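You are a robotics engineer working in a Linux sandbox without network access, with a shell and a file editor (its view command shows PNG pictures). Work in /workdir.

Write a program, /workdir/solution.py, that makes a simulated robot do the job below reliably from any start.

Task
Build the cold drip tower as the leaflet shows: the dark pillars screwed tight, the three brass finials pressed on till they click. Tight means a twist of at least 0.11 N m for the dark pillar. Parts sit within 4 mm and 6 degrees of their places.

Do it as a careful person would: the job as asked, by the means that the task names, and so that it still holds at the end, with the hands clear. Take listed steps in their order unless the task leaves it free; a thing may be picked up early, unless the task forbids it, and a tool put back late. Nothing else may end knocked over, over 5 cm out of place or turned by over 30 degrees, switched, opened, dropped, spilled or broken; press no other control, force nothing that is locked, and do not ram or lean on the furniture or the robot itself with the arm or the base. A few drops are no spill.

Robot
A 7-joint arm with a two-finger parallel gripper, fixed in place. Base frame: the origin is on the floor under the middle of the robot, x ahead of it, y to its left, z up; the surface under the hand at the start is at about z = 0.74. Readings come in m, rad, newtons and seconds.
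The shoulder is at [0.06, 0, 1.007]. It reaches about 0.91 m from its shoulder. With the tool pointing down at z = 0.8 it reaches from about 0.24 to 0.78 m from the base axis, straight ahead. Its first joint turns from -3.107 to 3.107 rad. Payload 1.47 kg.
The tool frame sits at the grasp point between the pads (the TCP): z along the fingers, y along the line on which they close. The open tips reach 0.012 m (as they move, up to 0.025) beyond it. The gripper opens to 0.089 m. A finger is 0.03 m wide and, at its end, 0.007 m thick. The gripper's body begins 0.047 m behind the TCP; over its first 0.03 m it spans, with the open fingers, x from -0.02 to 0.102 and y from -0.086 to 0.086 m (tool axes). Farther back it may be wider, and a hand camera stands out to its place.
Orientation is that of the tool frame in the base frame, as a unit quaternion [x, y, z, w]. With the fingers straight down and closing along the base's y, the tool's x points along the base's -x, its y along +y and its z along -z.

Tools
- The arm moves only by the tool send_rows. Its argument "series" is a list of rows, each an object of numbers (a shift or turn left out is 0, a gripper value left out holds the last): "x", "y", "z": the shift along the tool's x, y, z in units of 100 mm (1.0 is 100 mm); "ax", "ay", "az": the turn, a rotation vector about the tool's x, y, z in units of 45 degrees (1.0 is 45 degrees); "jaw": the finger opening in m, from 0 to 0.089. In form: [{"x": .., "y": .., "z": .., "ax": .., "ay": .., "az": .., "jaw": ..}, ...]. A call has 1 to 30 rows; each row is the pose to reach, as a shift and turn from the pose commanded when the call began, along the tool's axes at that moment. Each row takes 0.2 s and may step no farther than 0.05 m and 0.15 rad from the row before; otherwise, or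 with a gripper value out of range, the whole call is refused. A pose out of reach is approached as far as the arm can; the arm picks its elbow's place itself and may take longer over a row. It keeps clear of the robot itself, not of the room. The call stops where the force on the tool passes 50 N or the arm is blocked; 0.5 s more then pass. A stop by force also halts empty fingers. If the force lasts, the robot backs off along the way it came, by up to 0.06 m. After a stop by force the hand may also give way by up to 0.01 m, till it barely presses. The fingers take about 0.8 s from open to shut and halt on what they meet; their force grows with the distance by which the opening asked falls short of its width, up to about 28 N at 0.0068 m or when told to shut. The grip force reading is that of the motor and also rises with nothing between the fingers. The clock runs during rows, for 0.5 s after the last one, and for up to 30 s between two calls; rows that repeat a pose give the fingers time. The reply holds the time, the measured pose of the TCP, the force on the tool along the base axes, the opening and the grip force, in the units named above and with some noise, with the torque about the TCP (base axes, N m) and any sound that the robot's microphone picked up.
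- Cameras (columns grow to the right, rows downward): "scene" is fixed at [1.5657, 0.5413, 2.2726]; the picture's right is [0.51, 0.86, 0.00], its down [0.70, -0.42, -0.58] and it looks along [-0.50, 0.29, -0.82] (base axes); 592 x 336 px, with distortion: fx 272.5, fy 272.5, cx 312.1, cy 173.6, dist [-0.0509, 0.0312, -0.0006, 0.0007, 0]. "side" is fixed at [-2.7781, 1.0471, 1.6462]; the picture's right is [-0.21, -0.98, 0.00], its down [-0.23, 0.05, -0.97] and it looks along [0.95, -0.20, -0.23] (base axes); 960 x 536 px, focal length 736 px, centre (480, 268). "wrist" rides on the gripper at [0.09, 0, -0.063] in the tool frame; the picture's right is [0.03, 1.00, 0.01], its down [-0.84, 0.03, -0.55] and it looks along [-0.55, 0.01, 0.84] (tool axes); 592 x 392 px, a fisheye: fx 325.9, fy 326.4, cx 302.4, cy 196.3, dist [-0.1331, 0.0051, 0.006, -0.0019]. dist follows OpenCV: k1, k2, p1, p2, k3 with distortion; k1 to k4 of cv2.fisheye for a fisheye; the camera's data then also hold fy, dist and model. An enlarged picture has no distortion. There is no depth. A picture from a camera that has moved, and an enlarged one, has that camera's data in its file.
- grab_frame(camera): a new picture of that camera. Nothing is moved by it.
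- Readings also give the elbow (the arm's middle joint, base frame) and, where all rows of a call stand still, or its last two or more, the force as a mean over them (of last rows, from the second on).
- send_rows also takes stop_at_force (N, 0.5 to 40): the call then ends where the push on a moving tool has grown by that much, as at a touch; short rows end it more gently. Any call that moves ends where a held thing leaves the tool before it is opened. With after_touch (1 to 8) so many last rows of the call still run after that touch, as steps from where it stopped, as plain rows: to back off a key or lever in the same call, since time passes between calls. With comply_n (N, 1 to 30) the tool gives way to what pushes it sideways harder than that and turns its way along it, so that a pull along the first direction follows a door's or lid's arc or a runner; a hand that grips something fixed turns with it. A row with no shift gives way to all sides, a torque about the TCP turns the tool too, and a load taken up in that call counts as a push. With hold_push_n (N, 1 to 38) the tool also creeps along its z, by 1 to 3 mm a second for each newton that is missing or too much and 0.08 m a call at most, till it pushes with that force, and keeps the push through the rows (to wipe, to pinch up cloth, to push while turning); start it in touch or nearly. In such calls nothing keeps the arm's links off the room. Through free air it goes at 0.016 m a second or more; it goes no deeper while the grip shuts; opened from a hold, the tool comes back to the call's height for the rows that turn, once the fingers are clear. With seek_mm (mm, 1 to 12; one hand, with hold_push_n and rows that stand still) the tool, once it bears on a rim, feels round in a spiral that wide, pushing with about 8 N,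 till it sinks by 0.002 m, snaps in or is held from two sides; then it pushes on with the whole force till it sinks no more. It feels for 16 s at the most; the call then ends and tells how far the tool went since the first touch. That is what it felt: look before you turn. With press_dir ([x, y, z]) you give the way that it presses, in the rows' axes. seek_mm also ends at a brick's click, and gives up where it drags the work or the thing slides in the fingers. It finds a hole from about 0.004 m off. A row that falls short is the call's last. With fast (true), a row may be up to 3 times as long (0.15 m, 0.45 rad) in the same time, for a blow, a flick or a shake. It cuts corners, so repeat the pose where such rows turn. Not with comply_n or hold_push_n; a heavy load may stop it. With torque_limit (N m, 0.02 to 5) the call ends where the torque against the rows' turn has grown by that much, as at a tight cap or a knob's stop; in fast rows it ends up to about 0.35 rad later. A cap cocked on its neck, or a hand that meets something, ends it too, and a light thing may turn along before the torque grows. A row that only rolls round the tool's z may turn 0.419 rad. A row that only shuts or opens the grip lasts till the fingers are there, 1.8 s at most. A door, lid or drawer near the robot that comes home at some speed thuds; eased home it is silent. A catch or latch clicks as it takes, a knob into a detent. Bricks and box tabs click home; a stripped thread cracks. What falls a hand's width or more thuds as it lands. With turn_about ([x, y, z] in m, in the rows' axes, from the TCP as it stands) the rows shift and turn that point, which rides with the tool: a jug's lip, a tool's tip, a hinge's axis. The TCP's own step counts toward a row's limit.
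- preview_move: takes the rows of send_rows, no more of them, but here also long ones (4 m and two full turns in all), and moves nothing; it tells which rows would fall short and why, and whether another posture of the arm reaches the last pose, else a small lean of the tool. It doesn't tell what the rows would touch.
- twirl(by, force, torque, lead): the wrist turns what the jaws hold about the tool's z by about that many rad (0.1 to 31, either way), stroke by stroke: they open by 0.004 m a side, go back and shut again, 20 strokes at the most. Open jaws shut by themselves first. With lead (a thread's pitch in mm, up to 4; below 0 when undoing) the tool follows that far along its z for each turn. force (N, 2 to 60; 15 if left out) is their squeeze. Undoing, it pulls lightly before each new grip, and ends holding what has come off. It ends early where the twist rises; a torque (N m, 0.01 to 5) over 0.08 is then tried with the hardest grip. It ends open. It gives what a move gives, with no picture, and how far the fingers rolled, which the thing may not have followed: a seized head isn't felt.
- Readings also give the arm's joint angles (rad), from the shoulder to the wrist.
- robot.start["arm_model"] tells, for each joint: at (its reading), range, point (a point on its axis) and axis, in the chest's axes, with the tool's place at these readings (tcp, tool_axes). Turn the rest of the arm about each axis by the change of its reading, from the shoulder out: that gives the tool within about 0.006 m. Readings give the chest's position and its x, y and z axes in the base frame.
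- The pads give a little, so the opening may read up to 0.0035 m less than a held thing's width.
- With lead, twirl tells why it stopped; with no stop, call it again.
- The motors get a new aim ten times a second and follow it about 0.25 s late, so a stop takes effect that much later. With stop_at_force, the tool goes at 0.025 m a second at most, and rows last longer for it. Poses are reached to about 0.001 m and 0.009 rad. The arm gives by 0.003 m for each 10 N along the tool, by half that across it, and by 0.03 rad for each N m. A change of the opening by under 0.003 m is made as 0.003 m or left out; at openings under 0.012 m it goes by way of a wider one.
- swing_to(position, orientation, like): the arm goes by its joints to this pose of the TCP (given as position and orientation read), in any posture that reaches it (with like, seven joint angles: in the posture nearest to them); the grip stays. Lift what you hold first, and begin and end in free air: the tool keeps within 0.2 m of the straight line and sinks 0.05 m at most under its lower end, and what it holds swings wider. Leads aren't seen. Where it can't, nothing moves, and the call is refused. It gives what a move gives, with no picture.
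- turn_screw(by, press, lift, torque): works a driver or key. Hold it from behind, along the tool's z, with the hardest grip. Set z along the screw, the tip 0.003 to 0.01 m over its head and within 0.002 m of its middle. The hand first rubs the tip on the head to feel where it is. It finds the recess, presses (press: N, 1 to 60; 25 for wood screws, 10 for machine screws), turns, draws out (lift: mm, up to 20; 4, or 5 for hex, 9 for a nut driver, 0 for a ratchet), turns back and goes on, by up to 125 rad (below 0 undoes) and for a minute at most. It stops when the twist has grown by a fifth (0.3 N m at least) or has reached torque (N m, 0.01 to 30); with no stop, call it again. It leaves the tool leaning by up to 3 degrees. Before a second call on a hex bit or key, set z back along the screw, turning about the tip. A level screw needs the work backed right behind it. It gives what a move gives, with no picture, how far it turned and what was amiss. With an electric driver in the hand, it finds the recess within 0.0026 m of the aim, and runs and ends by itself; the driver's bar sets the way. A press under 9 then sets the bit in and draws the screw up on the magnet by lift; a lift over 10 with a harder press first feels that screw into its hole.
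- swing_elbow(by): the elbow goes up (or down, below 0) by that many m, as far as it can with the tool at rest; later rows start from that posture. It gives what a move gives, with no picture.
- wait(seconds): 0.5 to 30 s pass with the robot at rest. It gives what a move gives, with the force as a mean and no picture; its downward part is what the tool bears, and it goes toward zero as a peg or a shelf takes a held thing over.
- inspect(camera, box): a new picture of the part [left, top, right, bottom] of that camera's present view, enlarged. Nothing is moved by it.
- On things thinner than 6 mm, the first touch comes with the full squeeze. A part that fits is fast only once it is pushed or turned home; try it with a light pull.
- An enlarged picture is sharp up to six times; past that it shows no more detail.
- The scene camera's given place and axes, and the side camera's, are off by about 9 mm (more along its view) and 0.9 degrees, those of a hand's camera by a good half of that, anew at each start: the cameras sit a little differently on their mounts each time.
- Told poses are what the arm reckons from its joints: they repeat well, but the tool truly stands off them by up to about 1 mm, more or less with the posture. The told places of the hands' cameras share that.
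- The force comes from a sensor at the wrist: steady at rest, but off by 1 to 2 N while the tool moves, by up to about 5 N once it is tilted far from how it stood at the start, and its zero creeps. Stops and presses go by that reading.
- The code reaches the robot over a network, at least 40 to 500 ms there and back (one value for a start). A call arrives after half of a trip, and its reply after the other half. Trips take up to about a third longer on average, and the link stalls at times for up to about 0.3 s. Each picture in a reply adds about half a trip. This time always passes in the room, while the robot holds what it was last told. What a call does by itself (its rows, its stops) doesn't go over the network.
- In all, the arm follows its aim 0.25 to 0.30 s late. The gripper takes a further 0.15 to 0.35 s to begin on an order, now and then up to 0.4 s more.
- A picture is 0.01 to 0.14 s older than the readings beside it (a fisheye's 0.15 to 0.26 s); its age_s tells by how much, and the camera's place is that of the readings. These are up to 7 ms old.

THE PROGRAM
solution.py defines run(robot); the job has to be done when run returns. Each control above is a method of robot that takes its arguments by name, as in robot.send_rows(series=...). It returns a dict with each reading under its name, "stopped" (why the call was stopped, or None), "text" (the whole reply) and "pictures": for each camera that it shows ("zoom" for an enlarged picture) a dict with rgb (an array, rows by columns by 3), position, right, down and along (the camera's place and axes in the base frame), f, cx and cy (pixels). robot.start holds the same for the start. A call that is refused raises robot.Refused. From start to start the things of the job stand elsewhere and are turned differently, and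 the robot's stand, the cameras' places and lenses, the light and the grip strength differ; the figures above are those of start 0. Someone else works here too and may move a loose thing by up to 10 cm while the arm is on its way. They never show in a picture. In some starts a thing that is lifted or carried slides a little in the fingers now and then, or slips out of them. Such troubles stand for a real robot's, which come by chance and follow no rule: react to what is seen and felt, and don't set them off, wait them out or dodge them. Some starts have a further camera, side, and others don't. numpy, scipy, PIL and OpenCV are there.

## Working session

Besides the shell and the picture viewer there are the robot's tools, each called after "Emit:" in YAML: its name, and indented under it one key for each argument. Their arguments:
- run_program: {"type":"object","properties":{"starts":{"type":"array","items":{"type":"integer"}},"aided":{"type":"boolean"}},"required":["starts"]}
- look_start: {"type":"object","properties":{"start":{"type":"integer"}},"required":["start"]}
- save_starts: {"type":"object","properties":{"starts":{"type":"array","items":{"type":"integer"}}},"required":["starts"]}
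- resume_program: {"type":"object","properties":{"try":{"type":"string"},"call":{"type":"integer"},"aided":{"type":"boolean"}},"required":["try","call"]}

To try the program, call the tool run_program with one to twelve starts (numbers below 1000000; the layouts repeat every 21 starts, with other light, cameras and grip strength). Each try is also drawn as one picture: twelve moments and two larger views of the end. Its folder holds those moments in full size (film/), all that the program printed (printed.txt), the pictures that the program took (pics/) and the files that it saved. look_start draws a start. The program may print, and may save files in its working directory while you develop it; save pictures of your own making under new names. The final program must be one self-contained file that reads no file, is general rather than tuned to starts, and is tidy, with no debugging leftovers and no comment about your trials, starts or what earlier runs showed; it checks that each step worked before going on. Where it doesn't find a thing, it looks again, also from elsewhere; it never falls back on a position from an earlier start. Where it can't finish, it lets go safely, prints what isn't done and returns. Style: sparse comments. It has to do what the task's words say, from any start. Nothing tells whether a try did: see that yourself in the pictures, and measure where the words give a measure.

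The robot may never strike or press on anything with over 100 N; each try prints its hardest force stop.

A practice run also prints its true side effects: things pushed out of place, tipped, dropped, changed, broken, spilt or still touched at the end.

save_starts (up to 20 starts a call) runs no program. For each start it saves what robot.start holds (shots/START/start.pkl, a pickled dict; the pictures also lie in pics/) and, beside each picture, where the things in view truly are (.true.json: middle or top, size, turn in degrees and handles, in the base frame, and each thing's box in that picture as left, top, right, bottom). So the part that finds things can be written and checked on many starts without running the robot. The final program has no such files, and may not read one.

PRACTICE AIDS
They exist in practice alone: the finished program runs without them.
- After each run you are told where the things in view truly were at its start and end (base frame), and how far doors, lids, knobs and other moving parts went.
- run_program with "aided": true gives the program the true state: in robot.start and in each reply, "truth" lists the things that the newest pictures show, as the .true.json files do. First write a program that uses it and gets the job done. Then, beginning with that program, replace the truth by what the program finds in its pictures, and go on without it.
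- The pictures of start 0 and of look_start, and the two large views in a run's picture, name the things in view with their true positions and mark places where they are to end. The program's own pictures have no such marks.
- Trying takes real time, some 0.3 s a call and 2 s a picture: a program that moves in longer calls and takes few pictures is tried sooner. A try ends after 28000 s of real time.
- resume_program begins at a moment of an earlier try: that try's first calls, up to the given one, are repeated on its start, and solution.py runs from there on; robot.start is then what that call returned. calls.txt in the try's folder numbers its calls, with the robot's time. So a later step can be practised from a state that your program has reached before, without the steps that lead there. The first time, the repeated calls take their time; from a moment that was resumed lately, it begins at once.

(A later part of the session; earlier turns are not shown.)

View /tmp/a.png

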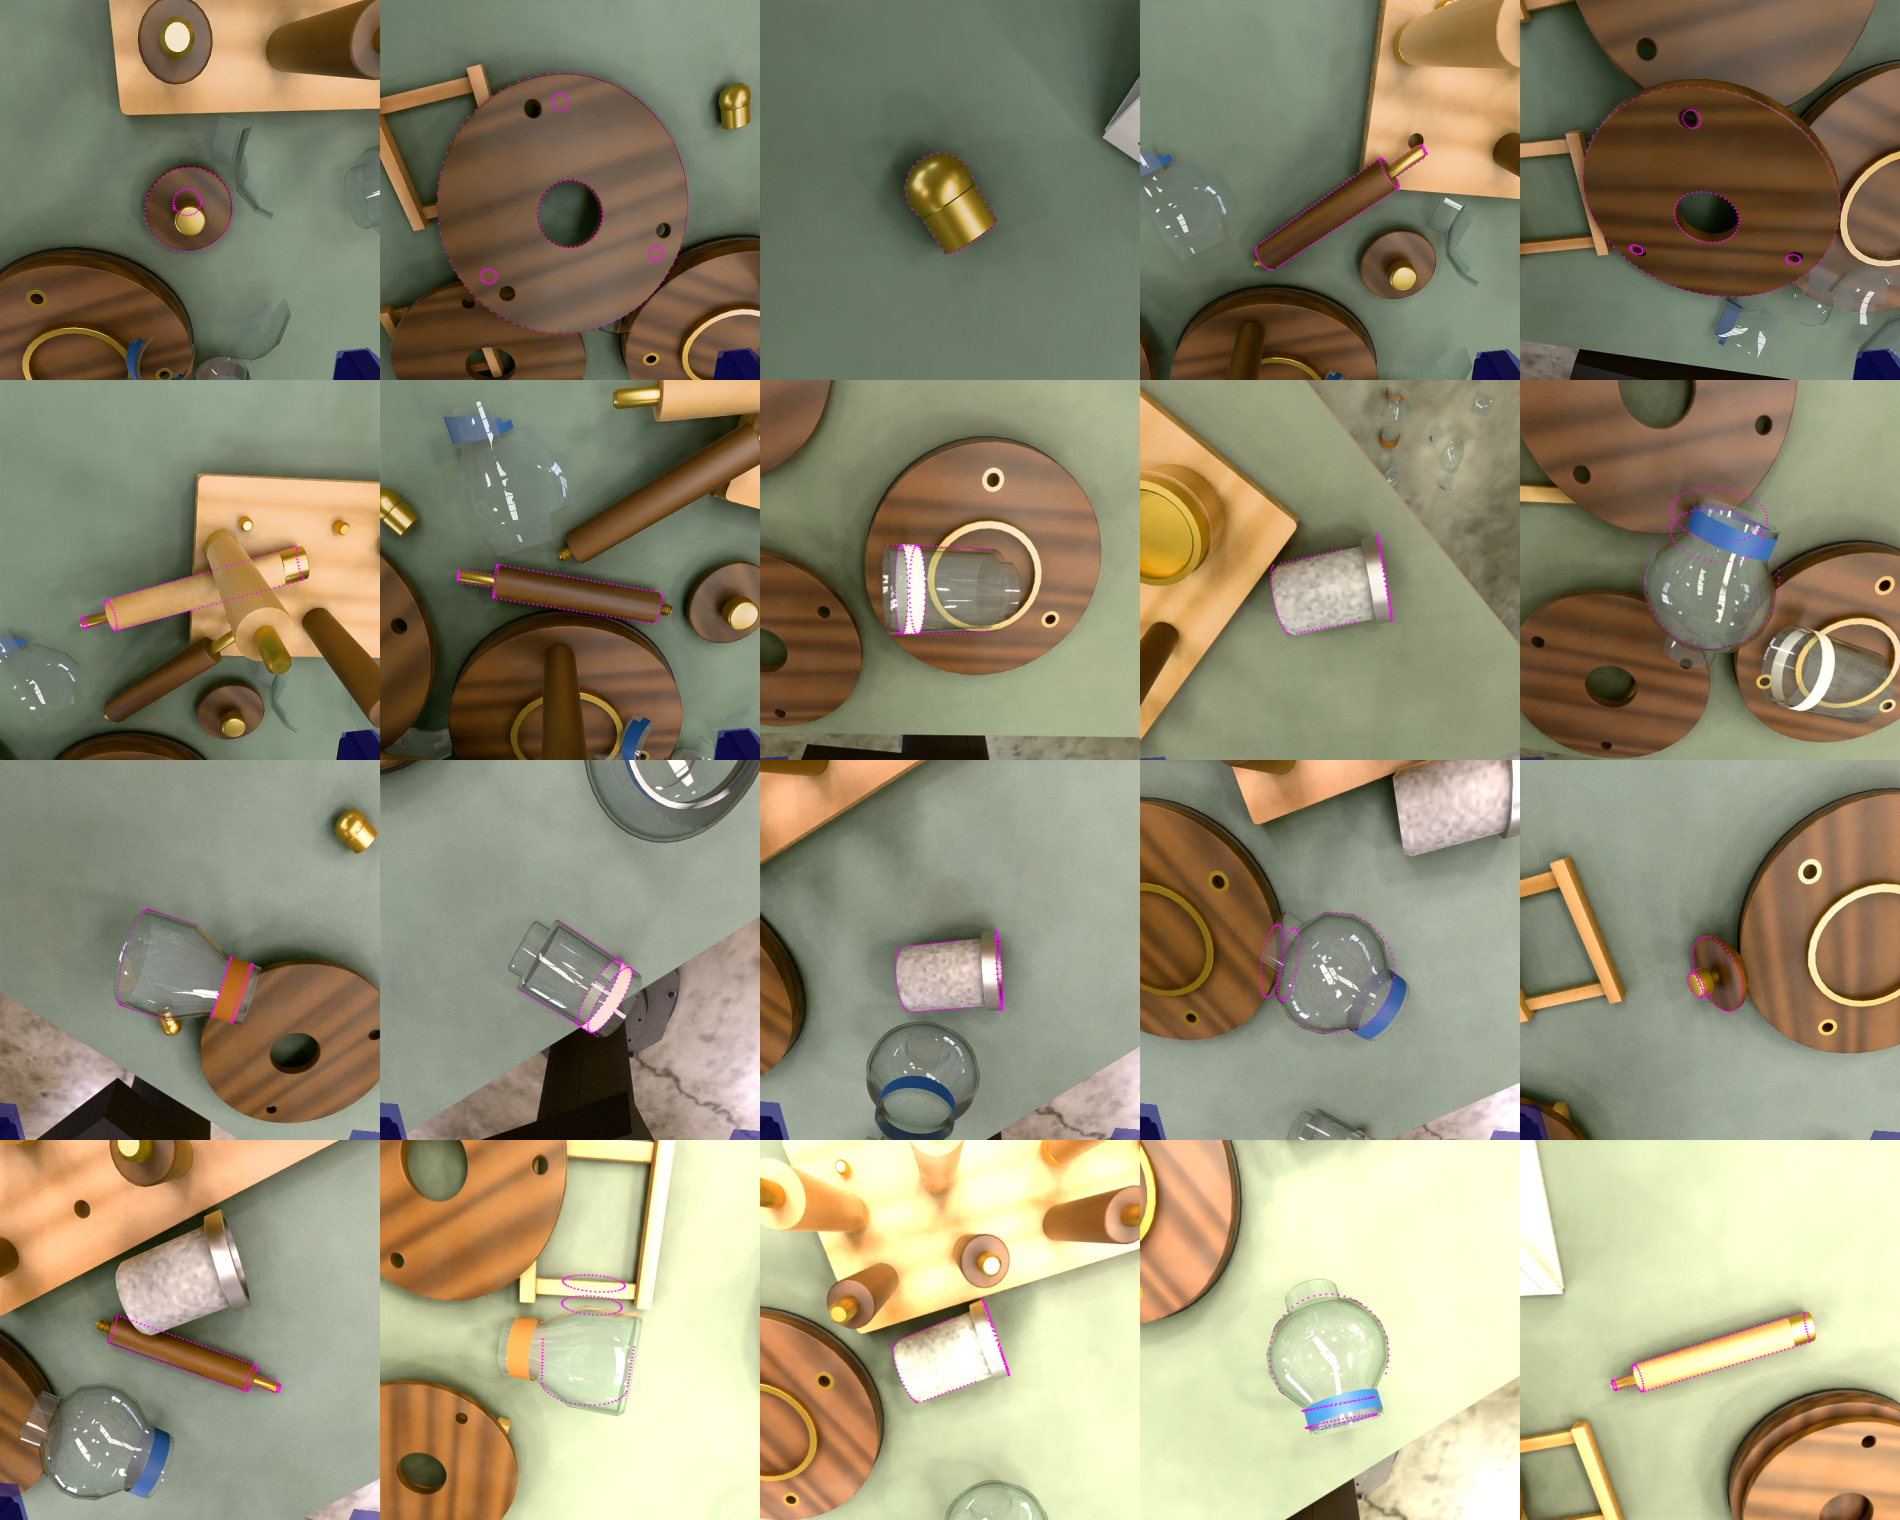

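```bash
cd /workdir && wc -l src/*.py dev/*.py && cat src/10_geometry.py src/15_parts.py
```

```text
   118 src/10_geometry.py
   162 src/15_parts.py
   316 src/20_view.py
   105 src/30_arm.py
   233 src/40_hand.py
   307 src/50_eye.py
   338 src/60_build.py
    47 dev/ba.py
    45 dev/collect.py
    50 dev/drops.py
    10 dev/ed.py
   104 dev/hooks.py
    11 dev/lay.py
    18 dev/mont.py
    20 dev/off.py
    14 dev/pic.py
    20 dev/prof.py
    15 dev/rp.py
    26 dev/sm.py
    28 dev/t_cal.py
    37 dev/t_dims.py
    20 dev/t_find.py
    16 dev/t_hunt.py
    11 dev/truth.py
    80 dev/xlib.py
  2151 total
"""Builds the cold drip tower, guided by the wrist camera and the force sensor."""
import copy
import functools
import heapq
import itertools
from dataclasses import dataclass, field

import cv2
import numpy as np
from scipy import ndimage
from scipy.optimize import least_squares
from scipy.sparse.csgraph import dijkstra
from scipy.spatial.distance import cdist
from scipy.spatial.transform import Rotation

MM = 0.001
EX, EY, UP = np.eye(3)


class Trouble(Exception):
    """A step did not work out."""


# ---------------------------------------------------------------- geometry

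def norm(v):
    return np.linalg.norm(v, axis=-1)


def unit(v):
    return v / norm(v)[..., None]


def wrap(angle, period=2 * np.pi):
    return (angle + period / 2) % period - period / 2


def heading(angle):
    return np.stack([np.cos(angle), np.sin(angle), np.zeros_like(angle)], -1)


def bearing(v):
    return np.arctan2(v[..., 1], v[..., 0])


def at_height(p, z):
    return np.array([p[0], p[1], z])


def turn(vector):
    return Rotation.from_rotvec(vector).as_matrix()


def turn_of(matrix):
    return Rotation.from_matrix(matrix).as_rotvec()


def angle_between(a, b):
    return np.arctan2(norm(np.cross(a, b)), a @ b)


def turn_onto(a, b):
    axis = np.cross(a, b)
    return turn(axis / (norm(axis) + 1e-12) * angle_between(a, b))


def tool_axes(azimuth, lean=0.0):
    """Fingers down and leaning towards azimuth, the side on which the camera sits."""
    out = heading(azimuth)
    z = np.sin(lean) * out - np.cos(lean) * UP
    x = np.cos(lean) * out + np.sin(lean) * UP
    return np.stack([x, np.cross(z, x), z], 1)


def spokes(count, normal=UP):
    return heading(np.arange(count) * 2 * np.pi / count) @ turn_onto(UP, normal).T


def shifted(pose, shift):
    return pose[0] + shift, pose[1]


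def between(start, goal, step):
    """Poses along the straight way, the goal last."""
    spin = turn_of(goal[1] @ start[1].T)
    count = int(max(norm(goal[0] - start[0]) / step, norm(spin) / 0.12)) + 1
    return [(start[0] + k * (goal[0] - start[0]), turn(k * spin) @ start[1]) for k in np.arange(1, count + 1) / count]


def carried(balls, pose):
    return np.c_[pose[0] + balls[:, :3] @ pose[1].T, balls[:, 3]]


def post(foot, height, radius):
    """An upright cylinder in the form (foot, axis, length, radius)."""
    return np.r_[foot, UP, height, radius]


def gaps(balls, cylinders):
    """For each ball (x, y, z, radius), its gap to the nearest of the cylinders."""
    centres, feet, axes = balls[:, :3], cylinders[:, :3], cylinders[:, 3:6]
    along = centres @ axes.T - (feet * axes).sum(1)
    beside = np.sqrt(np.maximum(cdist(centres, feet, "sqeuclidean") - along ** 2, 0)) - cylinders[:, 7]
    beyond = np.maximum(-along, along - cylinders[:, 6])
    distances = np.hypot(np.maximum(beside, 0), np.maximum(beyond, 0)) + np.minimum(np.maximum(beside, beyond), 0)
    return distances.min(1) - balls[:, 3]


def clearance(balls, cylinders):
    return gaps(np.atleast_2d(balls), cylinders).min()


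def disc(radius, step):
    ticks = np.arange(-int(radius / step), int(radius / step) + 1) * step
    points = np.stack(np.meshgrid(ticks, ticks, [0.0]), -1).reshape(-1, 3)
    return points[norm(points) <= radius]


# ---------------------------------------------------------------- the kit
# Measures are millimetres of a kit with its pillars 66 mm from the middle; the scale is measured.

PITCH_RADIUS = 66
THIRDS = np.arange(3) * 2 * np.pi / 3


@dataclass(eq=False)
class Kind:
    """A part that is round about its axis; heights count from its lowest point."""
    name: str
    stack: list                                  # cylinders (radius, top), from the bottom up
    rings: list                                  # edges (radius, height, degrees seen to each side)
    flanks: list = field(default_factory=list)   # outlines of cylinders (radius, bottom, top)
    domes: list = field(default_factory=list)    # outlines of balls (radius, height, from and to degrees)
    holes: list = field(default_factory=list)    # edges (radius, height) of the three pillar holes
    tints: list = field(default_factory=list)    # (radius, height, whether the colour there is warm)
    count: int = 1
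    rest: float = 0                              # its height over the table in the kit
    on_side: float = np.pi / 2                   # its tilt when it lies on its side
    holds: list = field(default_factory=list)    # where to grip it (width, height, lowest height for the fingers)
    entry: float = 0                             # how far it slides into its seat
    proud: float = 0                             # how much of that is left to screwing or pressing

    @property
    def height(self):
        return self.stack[-1][1]

    @property
    def radius(self):
        return max(radius for radius, _ in self.stack)


BASE = Kind("tower base", [(89, 28), (42, 35)], [(87.4, 28, 180), (41.7, 35, 180), (37.1, 35, 180)],
            holes=[(4.2, 28), (7.15, 28)], tints=[(20, 28, True), (80, 28, True)])
INSERT = Kind("insert", [(7.15, 0)], [(4.2, 0, 180), (7.15, 0, 180)])
DARK = Kind("dark pillar", [(4, 10), (10.5, 118), (4, 141)], [(10.4, 11, 80), (10.3, 118, 150), (3.1, 141, 180)],
            [(10.4, 14, 116), (3.9, 122, 138)], tints=[(0, 60, True), (0, 85, True), (0, 110, True)],
            count=3, rest=10, holds=[(21, 104, 80), (21, 70, 45), (21, 35, 14)], entry=10, proud=5)
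PALE = Kind("pale pillar", [(10.5, 130), (4, 150)], [(10.5, 2, 80), (10.4, 130, 150), (3.9, 149.2, 180)],
            [(10.5, 4, 128), (3.9, 134, 148)], tints=[(0, 70, True), (0, 100, True), (0, 125, True)],
            count=3, rest=20, holds=[(21, 116, 90), (21, 75, 50), (21, 35, 10)], entry=13)
CARAFE = Kind("glass carafe", [(36, 50), (31, 62), (25, 70), (22.4, 92)],
              [(22.4, 70, 180), (22.4, 85.8, 180), (36, 4.5, 80)], [(36.1, 5, 40)],
              tints=[(22.4, 78, True), (0, 20, False)], holds=[(44.8, 84, 73), (72, 25, 8)], entry=7)
SHELF = Kind("round shelf", [(82, 10)], [(81.9, 9.7, 180), (21.2, 10, 180)], holes=[(4.8, 10)],
             tints=[(35, 10, True), (74, 10, True)], count=2, rest=15, holds=[(67, 7, 1.5)], entry=23)
TUBE = Kind("glass tube", [(19.5, 12), (28, 85)], [(28.2, 66, 180), (28.2, 76.2, 180)], [(28.1, 15, 84)],
            tints=[(28.3, 71, False), (0, 40, False), (0, 64, False)], holds=[(56, 72, 50), (56, 36, 16)], entry=12)
BASKET = Kind("coffee basket", [(24, 60), (28, 70)], [(27.9, 69.7, 180), (23.8, 70, 180), (23.8, 0, 80)],
              [(24, 4, 45)], tints=[(8, 66, True), (36, 70, False)],
              on_side=1.5, holds=[(56, 67, 60.5), (48, 28, 8)], entry=60)
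CUP = Kind("brass drip cup", [(12, 24), (19.5, 34), (25, 49)], [(25.1, 49, 180), (21.4, 49, 180)], [(25.3, 36, 48)],
           tints=[(12, 45, True), (23, 49, True)], rest=24, on_side=1.33, holds=[(50, 45, 36.5)], entry=12)
GLOBE = Kind("glass globe", [(19.8, 12), (36, 24), (44.5, 76), (36, 85), (27.4, 103)],
             [(27.3, 86, 180), (27.3, 99, 180)], domes=[(44.4, 50, 60, 180)],
             tints=[(27.4, 92, False), (20, 50, False)], holds=[(54.4, 96, 86), (39.6, -2, -30)], entry=12)
COVER = Kind("globe cover", [(23, 7), (29, 13), (10, 33)], [(28.9, 13, 180), (9.6, 31.4, 180)], [(9.7, 23, 31)],
             tints=[(21, 13, True), (39, 13, False)], on_side=2.3, holds=[(19.5, 27, 15.5), (58, 11, 3)], entry=7)
FINIAL = Kind("brass finial", [(8.5, 11), (9.3, 24)], [(8.2, 0, 70)], [(8.45, 1, 10)], [(9.35, 15.4, 0, 110)],
              tints=[(0, 5, True), (0, 17, True)], count=3, on_side=1.5, holds=[(19, 15.4, 5)], entry=10, proud=3)
KIT = [SHELF, BASKET, COVER, GLOBE, CARAFE, TUBE, DARK, CUP, PALE, FINIAL]
GLASS = [CARAFE, TUBE, GLOBE]


@dataclass(eq=False)
class Part:
    """A part in its place; or, with arrays of feet and axes, a crowd of places that it may have."""
    kind: Kind
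    size: float                # metres for each millimetre of its kind
    foot: np.ndarray
    axes: np.ndarray = field(default_factory=lambda: np.eye(3))
    score: float = 0.0

    def __getitem__(self, index):
        return self.placed(self.foot[index], self.axes[index] if self.axes.ndim == 3 else self.axes)

    @property
    def axis(self):
        return self.axes[..., 2]

    @property
    def middle(self):
        return self.at(self.kind.height / 2)

    @property
    def top(self):
        return self.at(self.kind.height)

    @property
    def radius(self):
        return self.kind.radius * self.size

    @property
    def entry(self):
        return self.kind.entry * self.size

    @property
    def tilt(self):
        return angle_between(self.axis, UP)

    @property
    def lying(self):
        return self.tilt > 0.6

    @property
    def bottom(self):
        """The height of its lowest point."""
        heights = [0] + [top for _, top in self.kind.stack]
        return np.min([self.at(height)[..., 2] - radius * self.size * np.sin(self.tilt)
                       for k, (radius, _) in enumerate(self.kind.stack) for height in heights[k:k + 2]], 0)

    def at(self, height):
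        return self.foot + height * self.size * self.axis

    def pillar_places(self, height):
        return self.at(height) + PITCH_RADIUS * self.size * heading(THIRDS) @ self.axes.T

    def cylinders(self):
        bottoms = [0] + [top for _, top in self.kind.stack]
        return np.array([np.r_[self.at(bottom), self.axis, (top - bottom) * self.size, radius * self.size]
                         for bottom, (radius, top) in zip(bottoms, self.kind.stack)])

    def balls(self):
        balls = []
        for cylinder in self.cylinders():
            length, radius = cylinder[6:]
            thick = radius if radius < 12 * MM else min(8 * MM, length / 2)
            ring = (radius - thick) * spokes(int((radius - thick) / (3 * MM)) + 1, self.axis)
            for height in np.linspace(thick, length - thick, int(length / (18 * MM)) + 1):
                balls += [np.r_[point, thick] for point in cylinder[:3] + height * self.axis + ring]
        return np.array(balls)

    def placed(self, foot, axes=None, score=0.0):
        return Part(self.kind, self.size, foot, self.axes if axes is None else axes, score)

    def pointed(self, middle, axis):
        side = unit(np.cross(axis, [0.6, 0.8, 0.01]))
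        return self.placed(middle - self.kind.height / 2 * self.size * axis, np.stack([side, np.cross(axis, side), axis], -1))

    def resting(self, spot, axis):
        """Along this axis, with its middle over the spot and its lowest point level with it."""
        part = self.pointed(spot, axis)
        return part.placed(part.foot + (spot[..., 2] - part.bottom)[..., None] * UP)

    def nudged(self, change):
        """Shifted and turned about its middle."""
        spin = turn(change[3:])
        return self.placed(self.middle + change[:3] + spin @ (self.foot - self.middle), spin @ self.axes)

    def carried(self, pose):
        """From the tool frame into the base frame."""
        return self.placed(pose[0] + pose[1] @ self.foot, pose[1] @ self.axes)

    def seen_from(self, pose):
        """From the base frame into the tool frame."""
        return self.placed((self.foot - pose[0]) @ pose[1], pose[1].T @ self.axes, self.score)

    def update(self, seen):
        self.foot, self.axes, self.score = seen.foot, seen.axes, seen.score
```

```bash
cd /workdir && cat src/20_view.py
```

```text
# ---------------------------------------------------------------- pictures

class View:
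    """A wrist picture with its camera, corrected by the error (shift, turn) of its mount."""

    def __init__(self, picture, mount):
        self.picture = picture
        self.tones = np.log(np.asarray(picture["rgb"], np.float32) + 25)
        self.warmth = self.tones[..., 0] - self.tones[..., 2]
        self.focal = np.array([picture["f"], picture.get("fy", picture["f"])])
        self.middle = np.array([picture["cx"], picture["cy"]]) - 0.5
        self.fisheye = list(picture["dist"]) if picture.get("model") == "fisheye" else None
        self.clear = np.ones(self.tones.shape[:2], np.float32)
        self.fresh = 1.0
        self.remount(mount)

    def remount(self, mount):
        told = np.stack([self.picture[name] for name in ("right", "down", "along")], 1)
        self.origin = self.picture["position"] + told @ mount[:3]
        self.axes = told @ turn(mount[3:])

    def project(self, points):
        local = (points - self.origin) @ self.axes
        if self.fisheye is None:
            flat = local[..., :2] / np.maximum(local[..., 2:], 1e-4)
        else:
            off = np.hypot(local[..., 0], local[..., 1]) + 1e-12
            angle = np.arctan2(off, local[..., 2])
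            bent = angle * np.polyval(np.r_[self.fisheye[::-1], 1], angle ** 2)
            flat = local[..., :2] * (np.where(angle < 0.93, bent, 9) / off)[..., None]
        return flat * self.focal + self.middle

    def rays(self, pixels):
        flat = cv2.fisheye.undistortPoints(((pixels - self.middle) / self.focal)[None], np.eye(3), np.array(self.fisheye))
        return unit(np.c_[flat[0], np.ones(len(pixels))] @ self.axes.T)

    def facing(self, points, least=0.7):
        return np.flatnonzero(unit(points - self.origin) @ self.axes[:, 2] > least)

    def pixel_size(self, point):
        return norm(point - self.origin) / self.focal[0]

    def hide(self, points):
        """Marks what lies behind the hull of these points as not to be seen."""
        pixels = self.project(points[self.facing(points, 0.6 if self.fisheye else 0.3)])
        if len(pixels) > 2:
            cv2.fillConvexPoly(self.clear, cv2.convexHull(np.round(pixels).astype(np.int32)), 0)

    def without(self, parts):
        """The same view with these parts blotted out."""
        view = copy.copy(self)
        view.clear = self.clear.copy()
        for cylinder in (cylinder for part in parts for cylinder in part.cylinders()):
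            rim = cylinder[:3] + (cylinder[7] + 1.5 * MM) * spokes(24, cylinder[3:6])
            view.hide(np.vstack([rim, rim + cylinder[6] * cylinder[3:6]]))
        return view

    def since(self, earlier):
        """The same view, in which edges count only where it differs from an earlier one from the same place."""
        now, before = (cv2.GaussianBlur(view.tones, (0, 0), 1) for view in (self, earlier))
        now -= np.median(now - before, (0, 1))
        change = norm(now - np.clip(now, cv2.erode(before, None), cv2.dilate(before, None)))
        view = copy.copy(self)
        view.fresh = cv2.dilate(np.clip(cv2.blur(change, (3, 3)) / 0.04 - 0.7, 0, 1), None, iterations=3)
        return view

    def edge_field(self, blur):
        """Direction of the edges as a doubled angle, about 1 long at any clear edge."""
        smooth = cv2.GaussianBlur(self.tones, (0, 0), blur)
        across, down = (cv2.Sobel(smooth, cv2.CV_32F, *order, scale=blur / 8) for order in ((1, 0), (0, 1)))
        xx, yy, xy = (across ** 2).sum(2), (down ** 2).sum(2), (across * down).sum(2)
        weight = self.clear * self.fresh / (xx + yy + 0.04 ** 2)
        return np.dstack([(xx - yy) * weight, 2 * xy * weight, self.clear])

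    def silhouettes(self, point, neutral):
        """The same view with nothing in it but the shapes of brass things, free of reflections."""
        width = int(2 * MM / self.pixel_size(point)) * 2 + 1
        glare = (self.picture["rgb"][..., 0] > 248).astype(np.float32)
        glare *= cv2.blur(glare, (12 * width, 12 * width)) < 0.3
        brass = np.clip(cv2.GaussianBlur(self.warmth + 0.8 * glare, (0, 0), 0.7) - neutral, 0.25, 0.8)
        brass = cv2.morphologyEx(brass, cv2.MORPH_CLOSE, cv2.getStructuringElement(cv2.MORPH_ELLIPSE, (width, width)))
        view = copy.copy(self)
        view.tones, view.warmth = np.dstack([brass] * 3), brass + neutral - 0.25
        return view


def lookup(image, pixels):
    return cv2.remap(image, pixels.astype(np.float32), None, cv2.INTER_LINEAR)


def arc(radius, first, last, spacing):
    count = int(np.sqrt(radius * 20) * np.radians(last - first) / spacing) + 1
    angles = np.radians(first + (last - first) * (np.arange(count) + 0.5) / count)
    return [(np.cos(angle), side * np.sin(angle)) for angle in angles for side in (-1, 1)]


@functools.cache
def edge_points(kind, spacing, holes):
    """Places and directions of the edges: to the front, sideways, along the axis, across the ray, along x and y."""
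    circles = [(*ring, 0, 0) for ring in kind.rings]
    circles += [(*hole, 180, x, y) for hole in kind.holes if holes for x, y, _ in PITCH_RADIUS * heading(THIRDS)]
    rows = [[(radius * cos, radius * sin, height, 0, x, y), (-sin, cos, 0, 0, 0, 0)]
            for radius, height, seen, x, y in circles for cos, sin in arc(radius, 0, seen, spacing)]
    rows += [[(0, radius * sin, height, radius * cos, 0, 0), (0, cos, 0, -sin, 0, 0)]
             for radius, height, first, last in kind.domes for cos, sin in arc(radius, first, last, spacing)]
    rows += [[(0, side * radius, height, 0, 0, 0), (0, 0, 1, 0, 0, 0)] for radius, bottom, top in kind.flanks
             for height in np.linspace(bottom, top, int((top - bottom) / spacing) + 2) for side in (-1, 1)]
    return np.moveaxis(np.array(rows), 1, 0)


@functools.cache
def unhidden(kind, spacing, holes):
    """Which edge points the part leaves in sight, when seen at every tenth degree from its axis."""
    points, angles = edge_points(kind, spacing, holes)[0][:, :3], np.radians(np.arange(5, 190, 10))
    rays = np.stack([np.sin(angles) * np.sign(np.cos(angles)), 0 * angles, np.cos(angles)], 1)
    probes = points[:, None] + np.arange(2, 90, 2)[:, None] * rays[:, None, None]
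    radii, tops = np.array([(0, 0.7)] + kind.stack + [(0, np.inf)]).T
    inside = norm(probes[..., :2]) < radii[np.searchsorted(tops - 0.5, probes[..., 2])] - 1.2
    return ~inside.any(2) | (kind in GLASS + [FINIAL])


def outline(part, view, spacing, holes=True):
    """For each place of the part: pixels along its edges, their normals, and their shares of its length."""
    places, directions = edge_points(part.kind, spacing, holes)
    ray = unit(view.origin - np.atleast_2d(part.middle))
    side, upward = unit(np.cross(part.axis, ray) + 1e-9), np.clip((ray * part.axis).sum(1), -1, 1)
    front = np.cross(side, part.axis) * np.where(upward < 0, -1, 1)[:, None]
    frames = np.stack(np.broadcast_arrays(front, side, part.axis, np.cross(ray, side), part.axes[..., 0], part.axes[..., 1]), 1)
    points, directions = part.foot[..., None, :] + part.size * places @ frames, directions @ frames
    pixels = view.project(points)
    along = unit(view.project(points + 1e-4 * directions) - pixels + 1e-12)
    lengths = np.sqrt(1.001 - (directions * unit(points - view.origin)).sum(2) ** 2)
    lengths *= 1e-6 + unhidden(part.kind, spacing, holes)[np.degrees(np.arccos(upward)).astype(int) // 10]
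    return pixels, along[..., ::-1] * [1, -1], lengths / lengths.sum(1, keepdims=True)


def edge_scores(crowd, views, step):
    """How well the outline lies on edges, from 0 to 1, for each place of a part."""
    total, seen = np.zeros((2, len(crowd.foot)))
    for view in views:
        near = view.facing(crowd.middle)
        if not len(near):
            continue
        edges = view.edge_field(max(0.8, 0.4 * step / np.median(view.pixel_size(crowd.foot[near]))))
        for batch in np.array_split(near, len(near) // 1000 + 1):
            pixels, normals, shares = outline(crowd[batch], view, 4 if crowd.kind is FINIAL else 9, False)
            found, (nx, ny) = lookup(edges, pixels), np.moveaxis(normals, 2, 0)
            total[batch] += (shares * (found[..., 0] * (nx * nx - ny * ny) + found[..., 1] * 2 * nx * ny)).sum(1)
            seen[batch] += (shares * found[..., 2]).sum(1)
    return total / np.maximum(seen, min(1.5, 0.8 * seen.max(initial=0.3)))


def tint_scores(crowd, views, neutral):
    """How well the colours are met, from 0 to 1, for each place of a part."""
    total, seen = np.zeros((2, len(crowd.kind.tints), len(crowd.foot)))
    for view in views:
        warmth = np.dstack([view.warmth, view.clear])
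        near = view.facing(crowd.middle)
        for batch in np.array_split(near, len(near) // 20000 + 1) if len(near) else []:
            for index, (radius, height, tint) in enumerate(crowd.kind.tints):
                ring = crowd.size * (height * crowd.axis + radius * spokes(8 if radius else 1, crowd.axis))
                found = lookup(warmth, view.project(crowd.foot[batch, None] + ring))
                excess = found[..., 0] - neutral
                met = excess / 0.15 - 0.6 if tint else 2 - excess / 0.17
                total[index, batch] += (np.clip(met, 0, 1) * found[..., 1]).mean(1)
                seen[index, batch] += found[..., 1].mean(1)
    return ((total + 0.02) / (seen + 0.05)).min(0)


def edge_offsets(view, pixels, normals, reach):
    """Distance in pixels along each normal to the likeliest edge, and that edge's weight."""
    reach = max(reach, 1.5)
    step = max(0.5, reach / 12)
    offsets = np.arange(-np.ceil(reach / step) - 3, np.ceil(reach / step) + 4) * step
    line = pixels[:, None] + offsets[:, None] * normals[:, None]
    along = normals[:, None, ::-1] * [1, -1]
    tones = sum(np.exp(0.5 * lookup(view.tones, line + k * along)) for k in (-2, -1, 0, 1, 2))
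    slope = norm(ndimage.gaussian_filter1d(tones, max(1, 1 / step), 1, order=1)) / step
    slope /= tones.mean((1, 2))[:, None]
    before, here, after = slope[:, 2:-4], slope[:, 3:-3], slope[:, 4:-2]
    strength = here / (here + 0.02)
    merit = strength * (here >= before) * (here > after) * np.exp(-(offsets[3:-3] / reach) ** 2)
    best = np.arange(len(pixels)), merit.argmax(1)
    fine = 0.5 * (after - before)[best] / np.maximum((2 * here - before - after)[best], 1e-9)
    clear = lookup(view.clear, line[:, 3:-3]).min(1) > 0.9
    weight = np.clip(here[best] / 0.012 - 0.4, 0, 1) * (merit[best] > 0) * clear
    return offsets[3:-3][best[1]] + np.clip(fine, -1, 1) * step, weight, clear


def refine(part, views, slack, reach=2 * MM, frame=np.eye(3)):
    """Fits the outline to the edges; slack is the doubt about its shift and turn along frame's axes."""
    basis = np.kron(np.eye(2), frame) * slack
    state, fitted = np.zeros(6), part
    for width in np.geomspace(reach, 0.6 * MM, 6):
        slopes, misses, weights, met, seen = [], [], [], 0, 0
        for view in views:
            (pixels,), (normals,), (shares,) = outline(fitted, view, 2)
            pixel = view.pixel_size(fitted.middle)
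            miss, weight, clear = edge_offsets(view, pixels, normals, width / pixel)
            moved = [outline(part.nudged(basis @ (state + step)), view, 2)[0][0] for step in 1e-3 * np.eye(6)]
            slopes.append(((np.array(moved) - pixels) * normals).sum(2).T * 1e3 * pixel)
            misses.append(miss * pixel)
            weights.append(weight * shares / shares.max() / (0.5 * MM + pixel) ** 2)
            met += shares @ (weight * (np.abs(miss) * pixel < 0.4 * MM + 0.5 * pixel))
            seen += shares @ clear
        slope, miss, weight = np.vstack(slopes), np.concatenate(misses), np.concatenate(weights)
        change = np.zeros(6)
        for spread in (1, 0.5, 0.3, 0.3):
            trust = weight / (1 + ((miss - slope @ change) / (spread * width)) ** 2)
            change = np.linalg.solve((slope.T * trust) @ slope + np.eye(6), (slope.T * trust) @ miss - state)
        state += change
        fitted = part.nudged(basis @ state)
        fitted.score = met / max(seen, 0.3)
    return fitted


def search(guesses, views, shifts, step, neutral=None, count=1):
    """The best distinct places of a part among the guesses, each tried at all the shifts."""
    found = []
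    for guess in guesses:
        feet = guess.foot + shifts
        tint = np.ones(len(feet)) if neutral is None else tint_scores(guess.placed(feet), views, neutral)
        feet, tint = feet[tint > 0.41], tint[tint > 0.41]
        scores = edge_scores(guess.placed(feet), views, step) * np.minimum(1, tint / 0.7)
        for _ in range(count if len(feet) else 0):
            best = scores.argmax()
            found.append(guess.placed(feet[best], score=scores[best]))
            scores[norm(feet - feet[best]) < 1.6 * guess.kind.radius * guess.size] = -1
    distinct = []
    for part in sorted(found, key=lambda part: -part.score):
        if all(norm(part.middle - other.middle) > 1.6 * part.kind.radius * part.size for other in distinct):
            distinct.append(part)
    return distinct[:count]


def hunt(part, views, spots, count):
    """The likeliest distinct poses of a part that rests any way up on one of these spots."""
    chance, half = np.random.default_rng(0), part.kind.height / 2 * part.size
    coarse, lever = min(8 * MM, 0.45 * half + 0.1 * part.radius), max(half, part.radius)
    axes = unit(chance.normal(size=(30000, 3)) * [1, 1, 0.5]) + chance.choice([0, 0, 0, 0, 0, 2, 9, -9], (30000, 1)) * UP
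    crowd = part.resting(chance.choice(spots, len(axes)), unit(np.abs(axes) * UP + axes + 2 * UP if part.kind is SHELF else axes))
    scores, found = edge_scores(crowd, views, coarse), []
    while len(found) < count and scores.max() > 0:
        first = crowd[scores.argmax()]
        alike = np.flatnonzero((norm(crowd.middle - first.middle) < lever) & (crowd.axis @ first.axis > 0) & (scores > 0))
        leaders, scores[alike] = crowd[alike[np.argsort(-scores[alike])[:100]]], 0
        for step in np.geomspace(coarse, 1.5 * MM, 8):
            noise = chance.normal(size=(3, len(leaders.foot), 2000 // len(leaders.foot), 3))
            noise[:2] *= np.linspace(0, 0.8 * step, noise.shape[2])[:, None]
            middles = leaders.middle[:, None] + 0.7 * noise[0] + 0.6 * noise[2, ..., :1] * noise[1]
            young = part.pointed(middles.reshape(-1, 3), unit(leaders.axis[:, None] + noise[1] / lever).reshape(-1, 3))
            merits = edge_scores(young, views, step).reshape(noise.shape[1:3])
            kept = np.argsort(-merits.max(1))[:len(merits) * 2 // 3 + 1]
            leaders = young[kept * merits.shape[1] + merits[kept].argmax(1)]
        found.append(part.placed(leaders.foot[0], leaders.axes[0], merits.max()))
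    return sorted(found, key=lambda pose: -pose.score)


def spin_to_holes(part, views):
    """The base or a shelf, turned about its axis so that its holes lie on the dark spots."""
    angles = np.radians(np.arange(360))
    rings = np.array([PITCH_RADIUS + off for off in (-1.5, 1.5, -8, 8)])[:, None, None] * heading(angles)
    points = part.at(part.kind.holes[0][1]) + part.size * rings @ part.axes.T
    darkness = np.zeros(360)
    for view in views:
        pixels = view.project(points)
        red = lookup(view.tones, pixels)[..., 0]
        darkness += (red[2:].min(0) - red[:2].mean(0)) * (lookup(view.clear, pixels).min(0) > 0.9)
    darkness = ndimage.gaussian_filter1d(darkness.reshape(3, 120).sum(0), 2, mode="wrap")
    return part.placed(part.foot, part.axes @ turn(angles[darkness.argmax()] * UP))


def shade(pillar, views):
    """How much lighter a standing pillar is than the board round its foot."""
    points = np.stack([np.linspace(pillar.at(60), pillar.at(110), 12), pillar.at(5) + 19 * MM * spokes(12)])
    reds = [lookup(view.tones, view.project(points))[..., 0] for view in views]
    return np.median([np.median(body) - np.percentile(board, 70) for body, board in reds])


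def stereo_points(views):
    """Points of the room that two successive views have in common."""
    sift, features, points = cv2.SIFT_create(contrastThreshold=0.015), [], []
    for view in views:
        spots, looks = sift.detectAndCompute(view.picture["rgb"], view.clear.astype(np.uint8))
        if len(spots) > 2:
            features.append((view.origin, view.rays(np.array([spot.pt for spot in spots]) - 0.25), looks))
    for (here, rays, looks), (there, next_rays, next_looks) in zip(features, features[1:]):
        meeting = np.abs(unit(np.cross(rays, there - here)) @ next_rays.T) < 0.007
        for pair in cv2.BFMatcher().knnMatch(looks, next_looks, 2, mask=meeting.astype(np.uint8)):
            if len(pair) == 2 and pair[0].distance < min(0.6 * pair[1].distance, 250):
                ray, other = rays[pair[0].queryIdx], next_rays[pair[0].trainIdx]
                points.append(here + np.linalg.lstsq(np.c_[ray, -other], there - here, rcond=None)[0][0] * ray)
    return np.reshape(points, (-1, 3))


def leaflet_cylinders(points, table):
    """The leaflet, which is the largest sloping plane among the points, as a pile of level cylinders."""
    points = points[(points[:, 2] > table + 0.02) & (points[:, 2] < table + 0.35) & (norm(points[:, :2]) < 1.2)]
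    sheet, chance = [], np.random.default_rng(0)
    for _ in range(2000 if len(points) > 40 else 0):
        a, b, c = chance.choice(points, 3, replace=False)
        normal = unit(np.cross(b - a, c - a) + 1e-12)
        near = points[(np.abs((points - a) @ normal) < 5 * MM) & (norm(points - (a + b + c) / 3) < 0.3)]
        if len(near) > len(sheet) and 0.2 < abs(normal[2]) < 0.85:
            sheet = near
    if len(sheet) < 40:
        return []
    middle = sheet.mean(0)
    normal = np.linalg.svd(sheet - middle, full_matrices=False)[2][2]
    across = unit(np.cross(UP, normal))
    slope = np.cross(normal, across)
    left, right = np.percentile((sheet - middle) @ across, [1, 99]) + [-0.05, 0.05]
    return [np.r_[middle + left * across + (z - middle[2]) * slope / slope[2], across, right - left, 8 * MM]
            for z in table + np.arange(0, 0.29, 0.012)]
```

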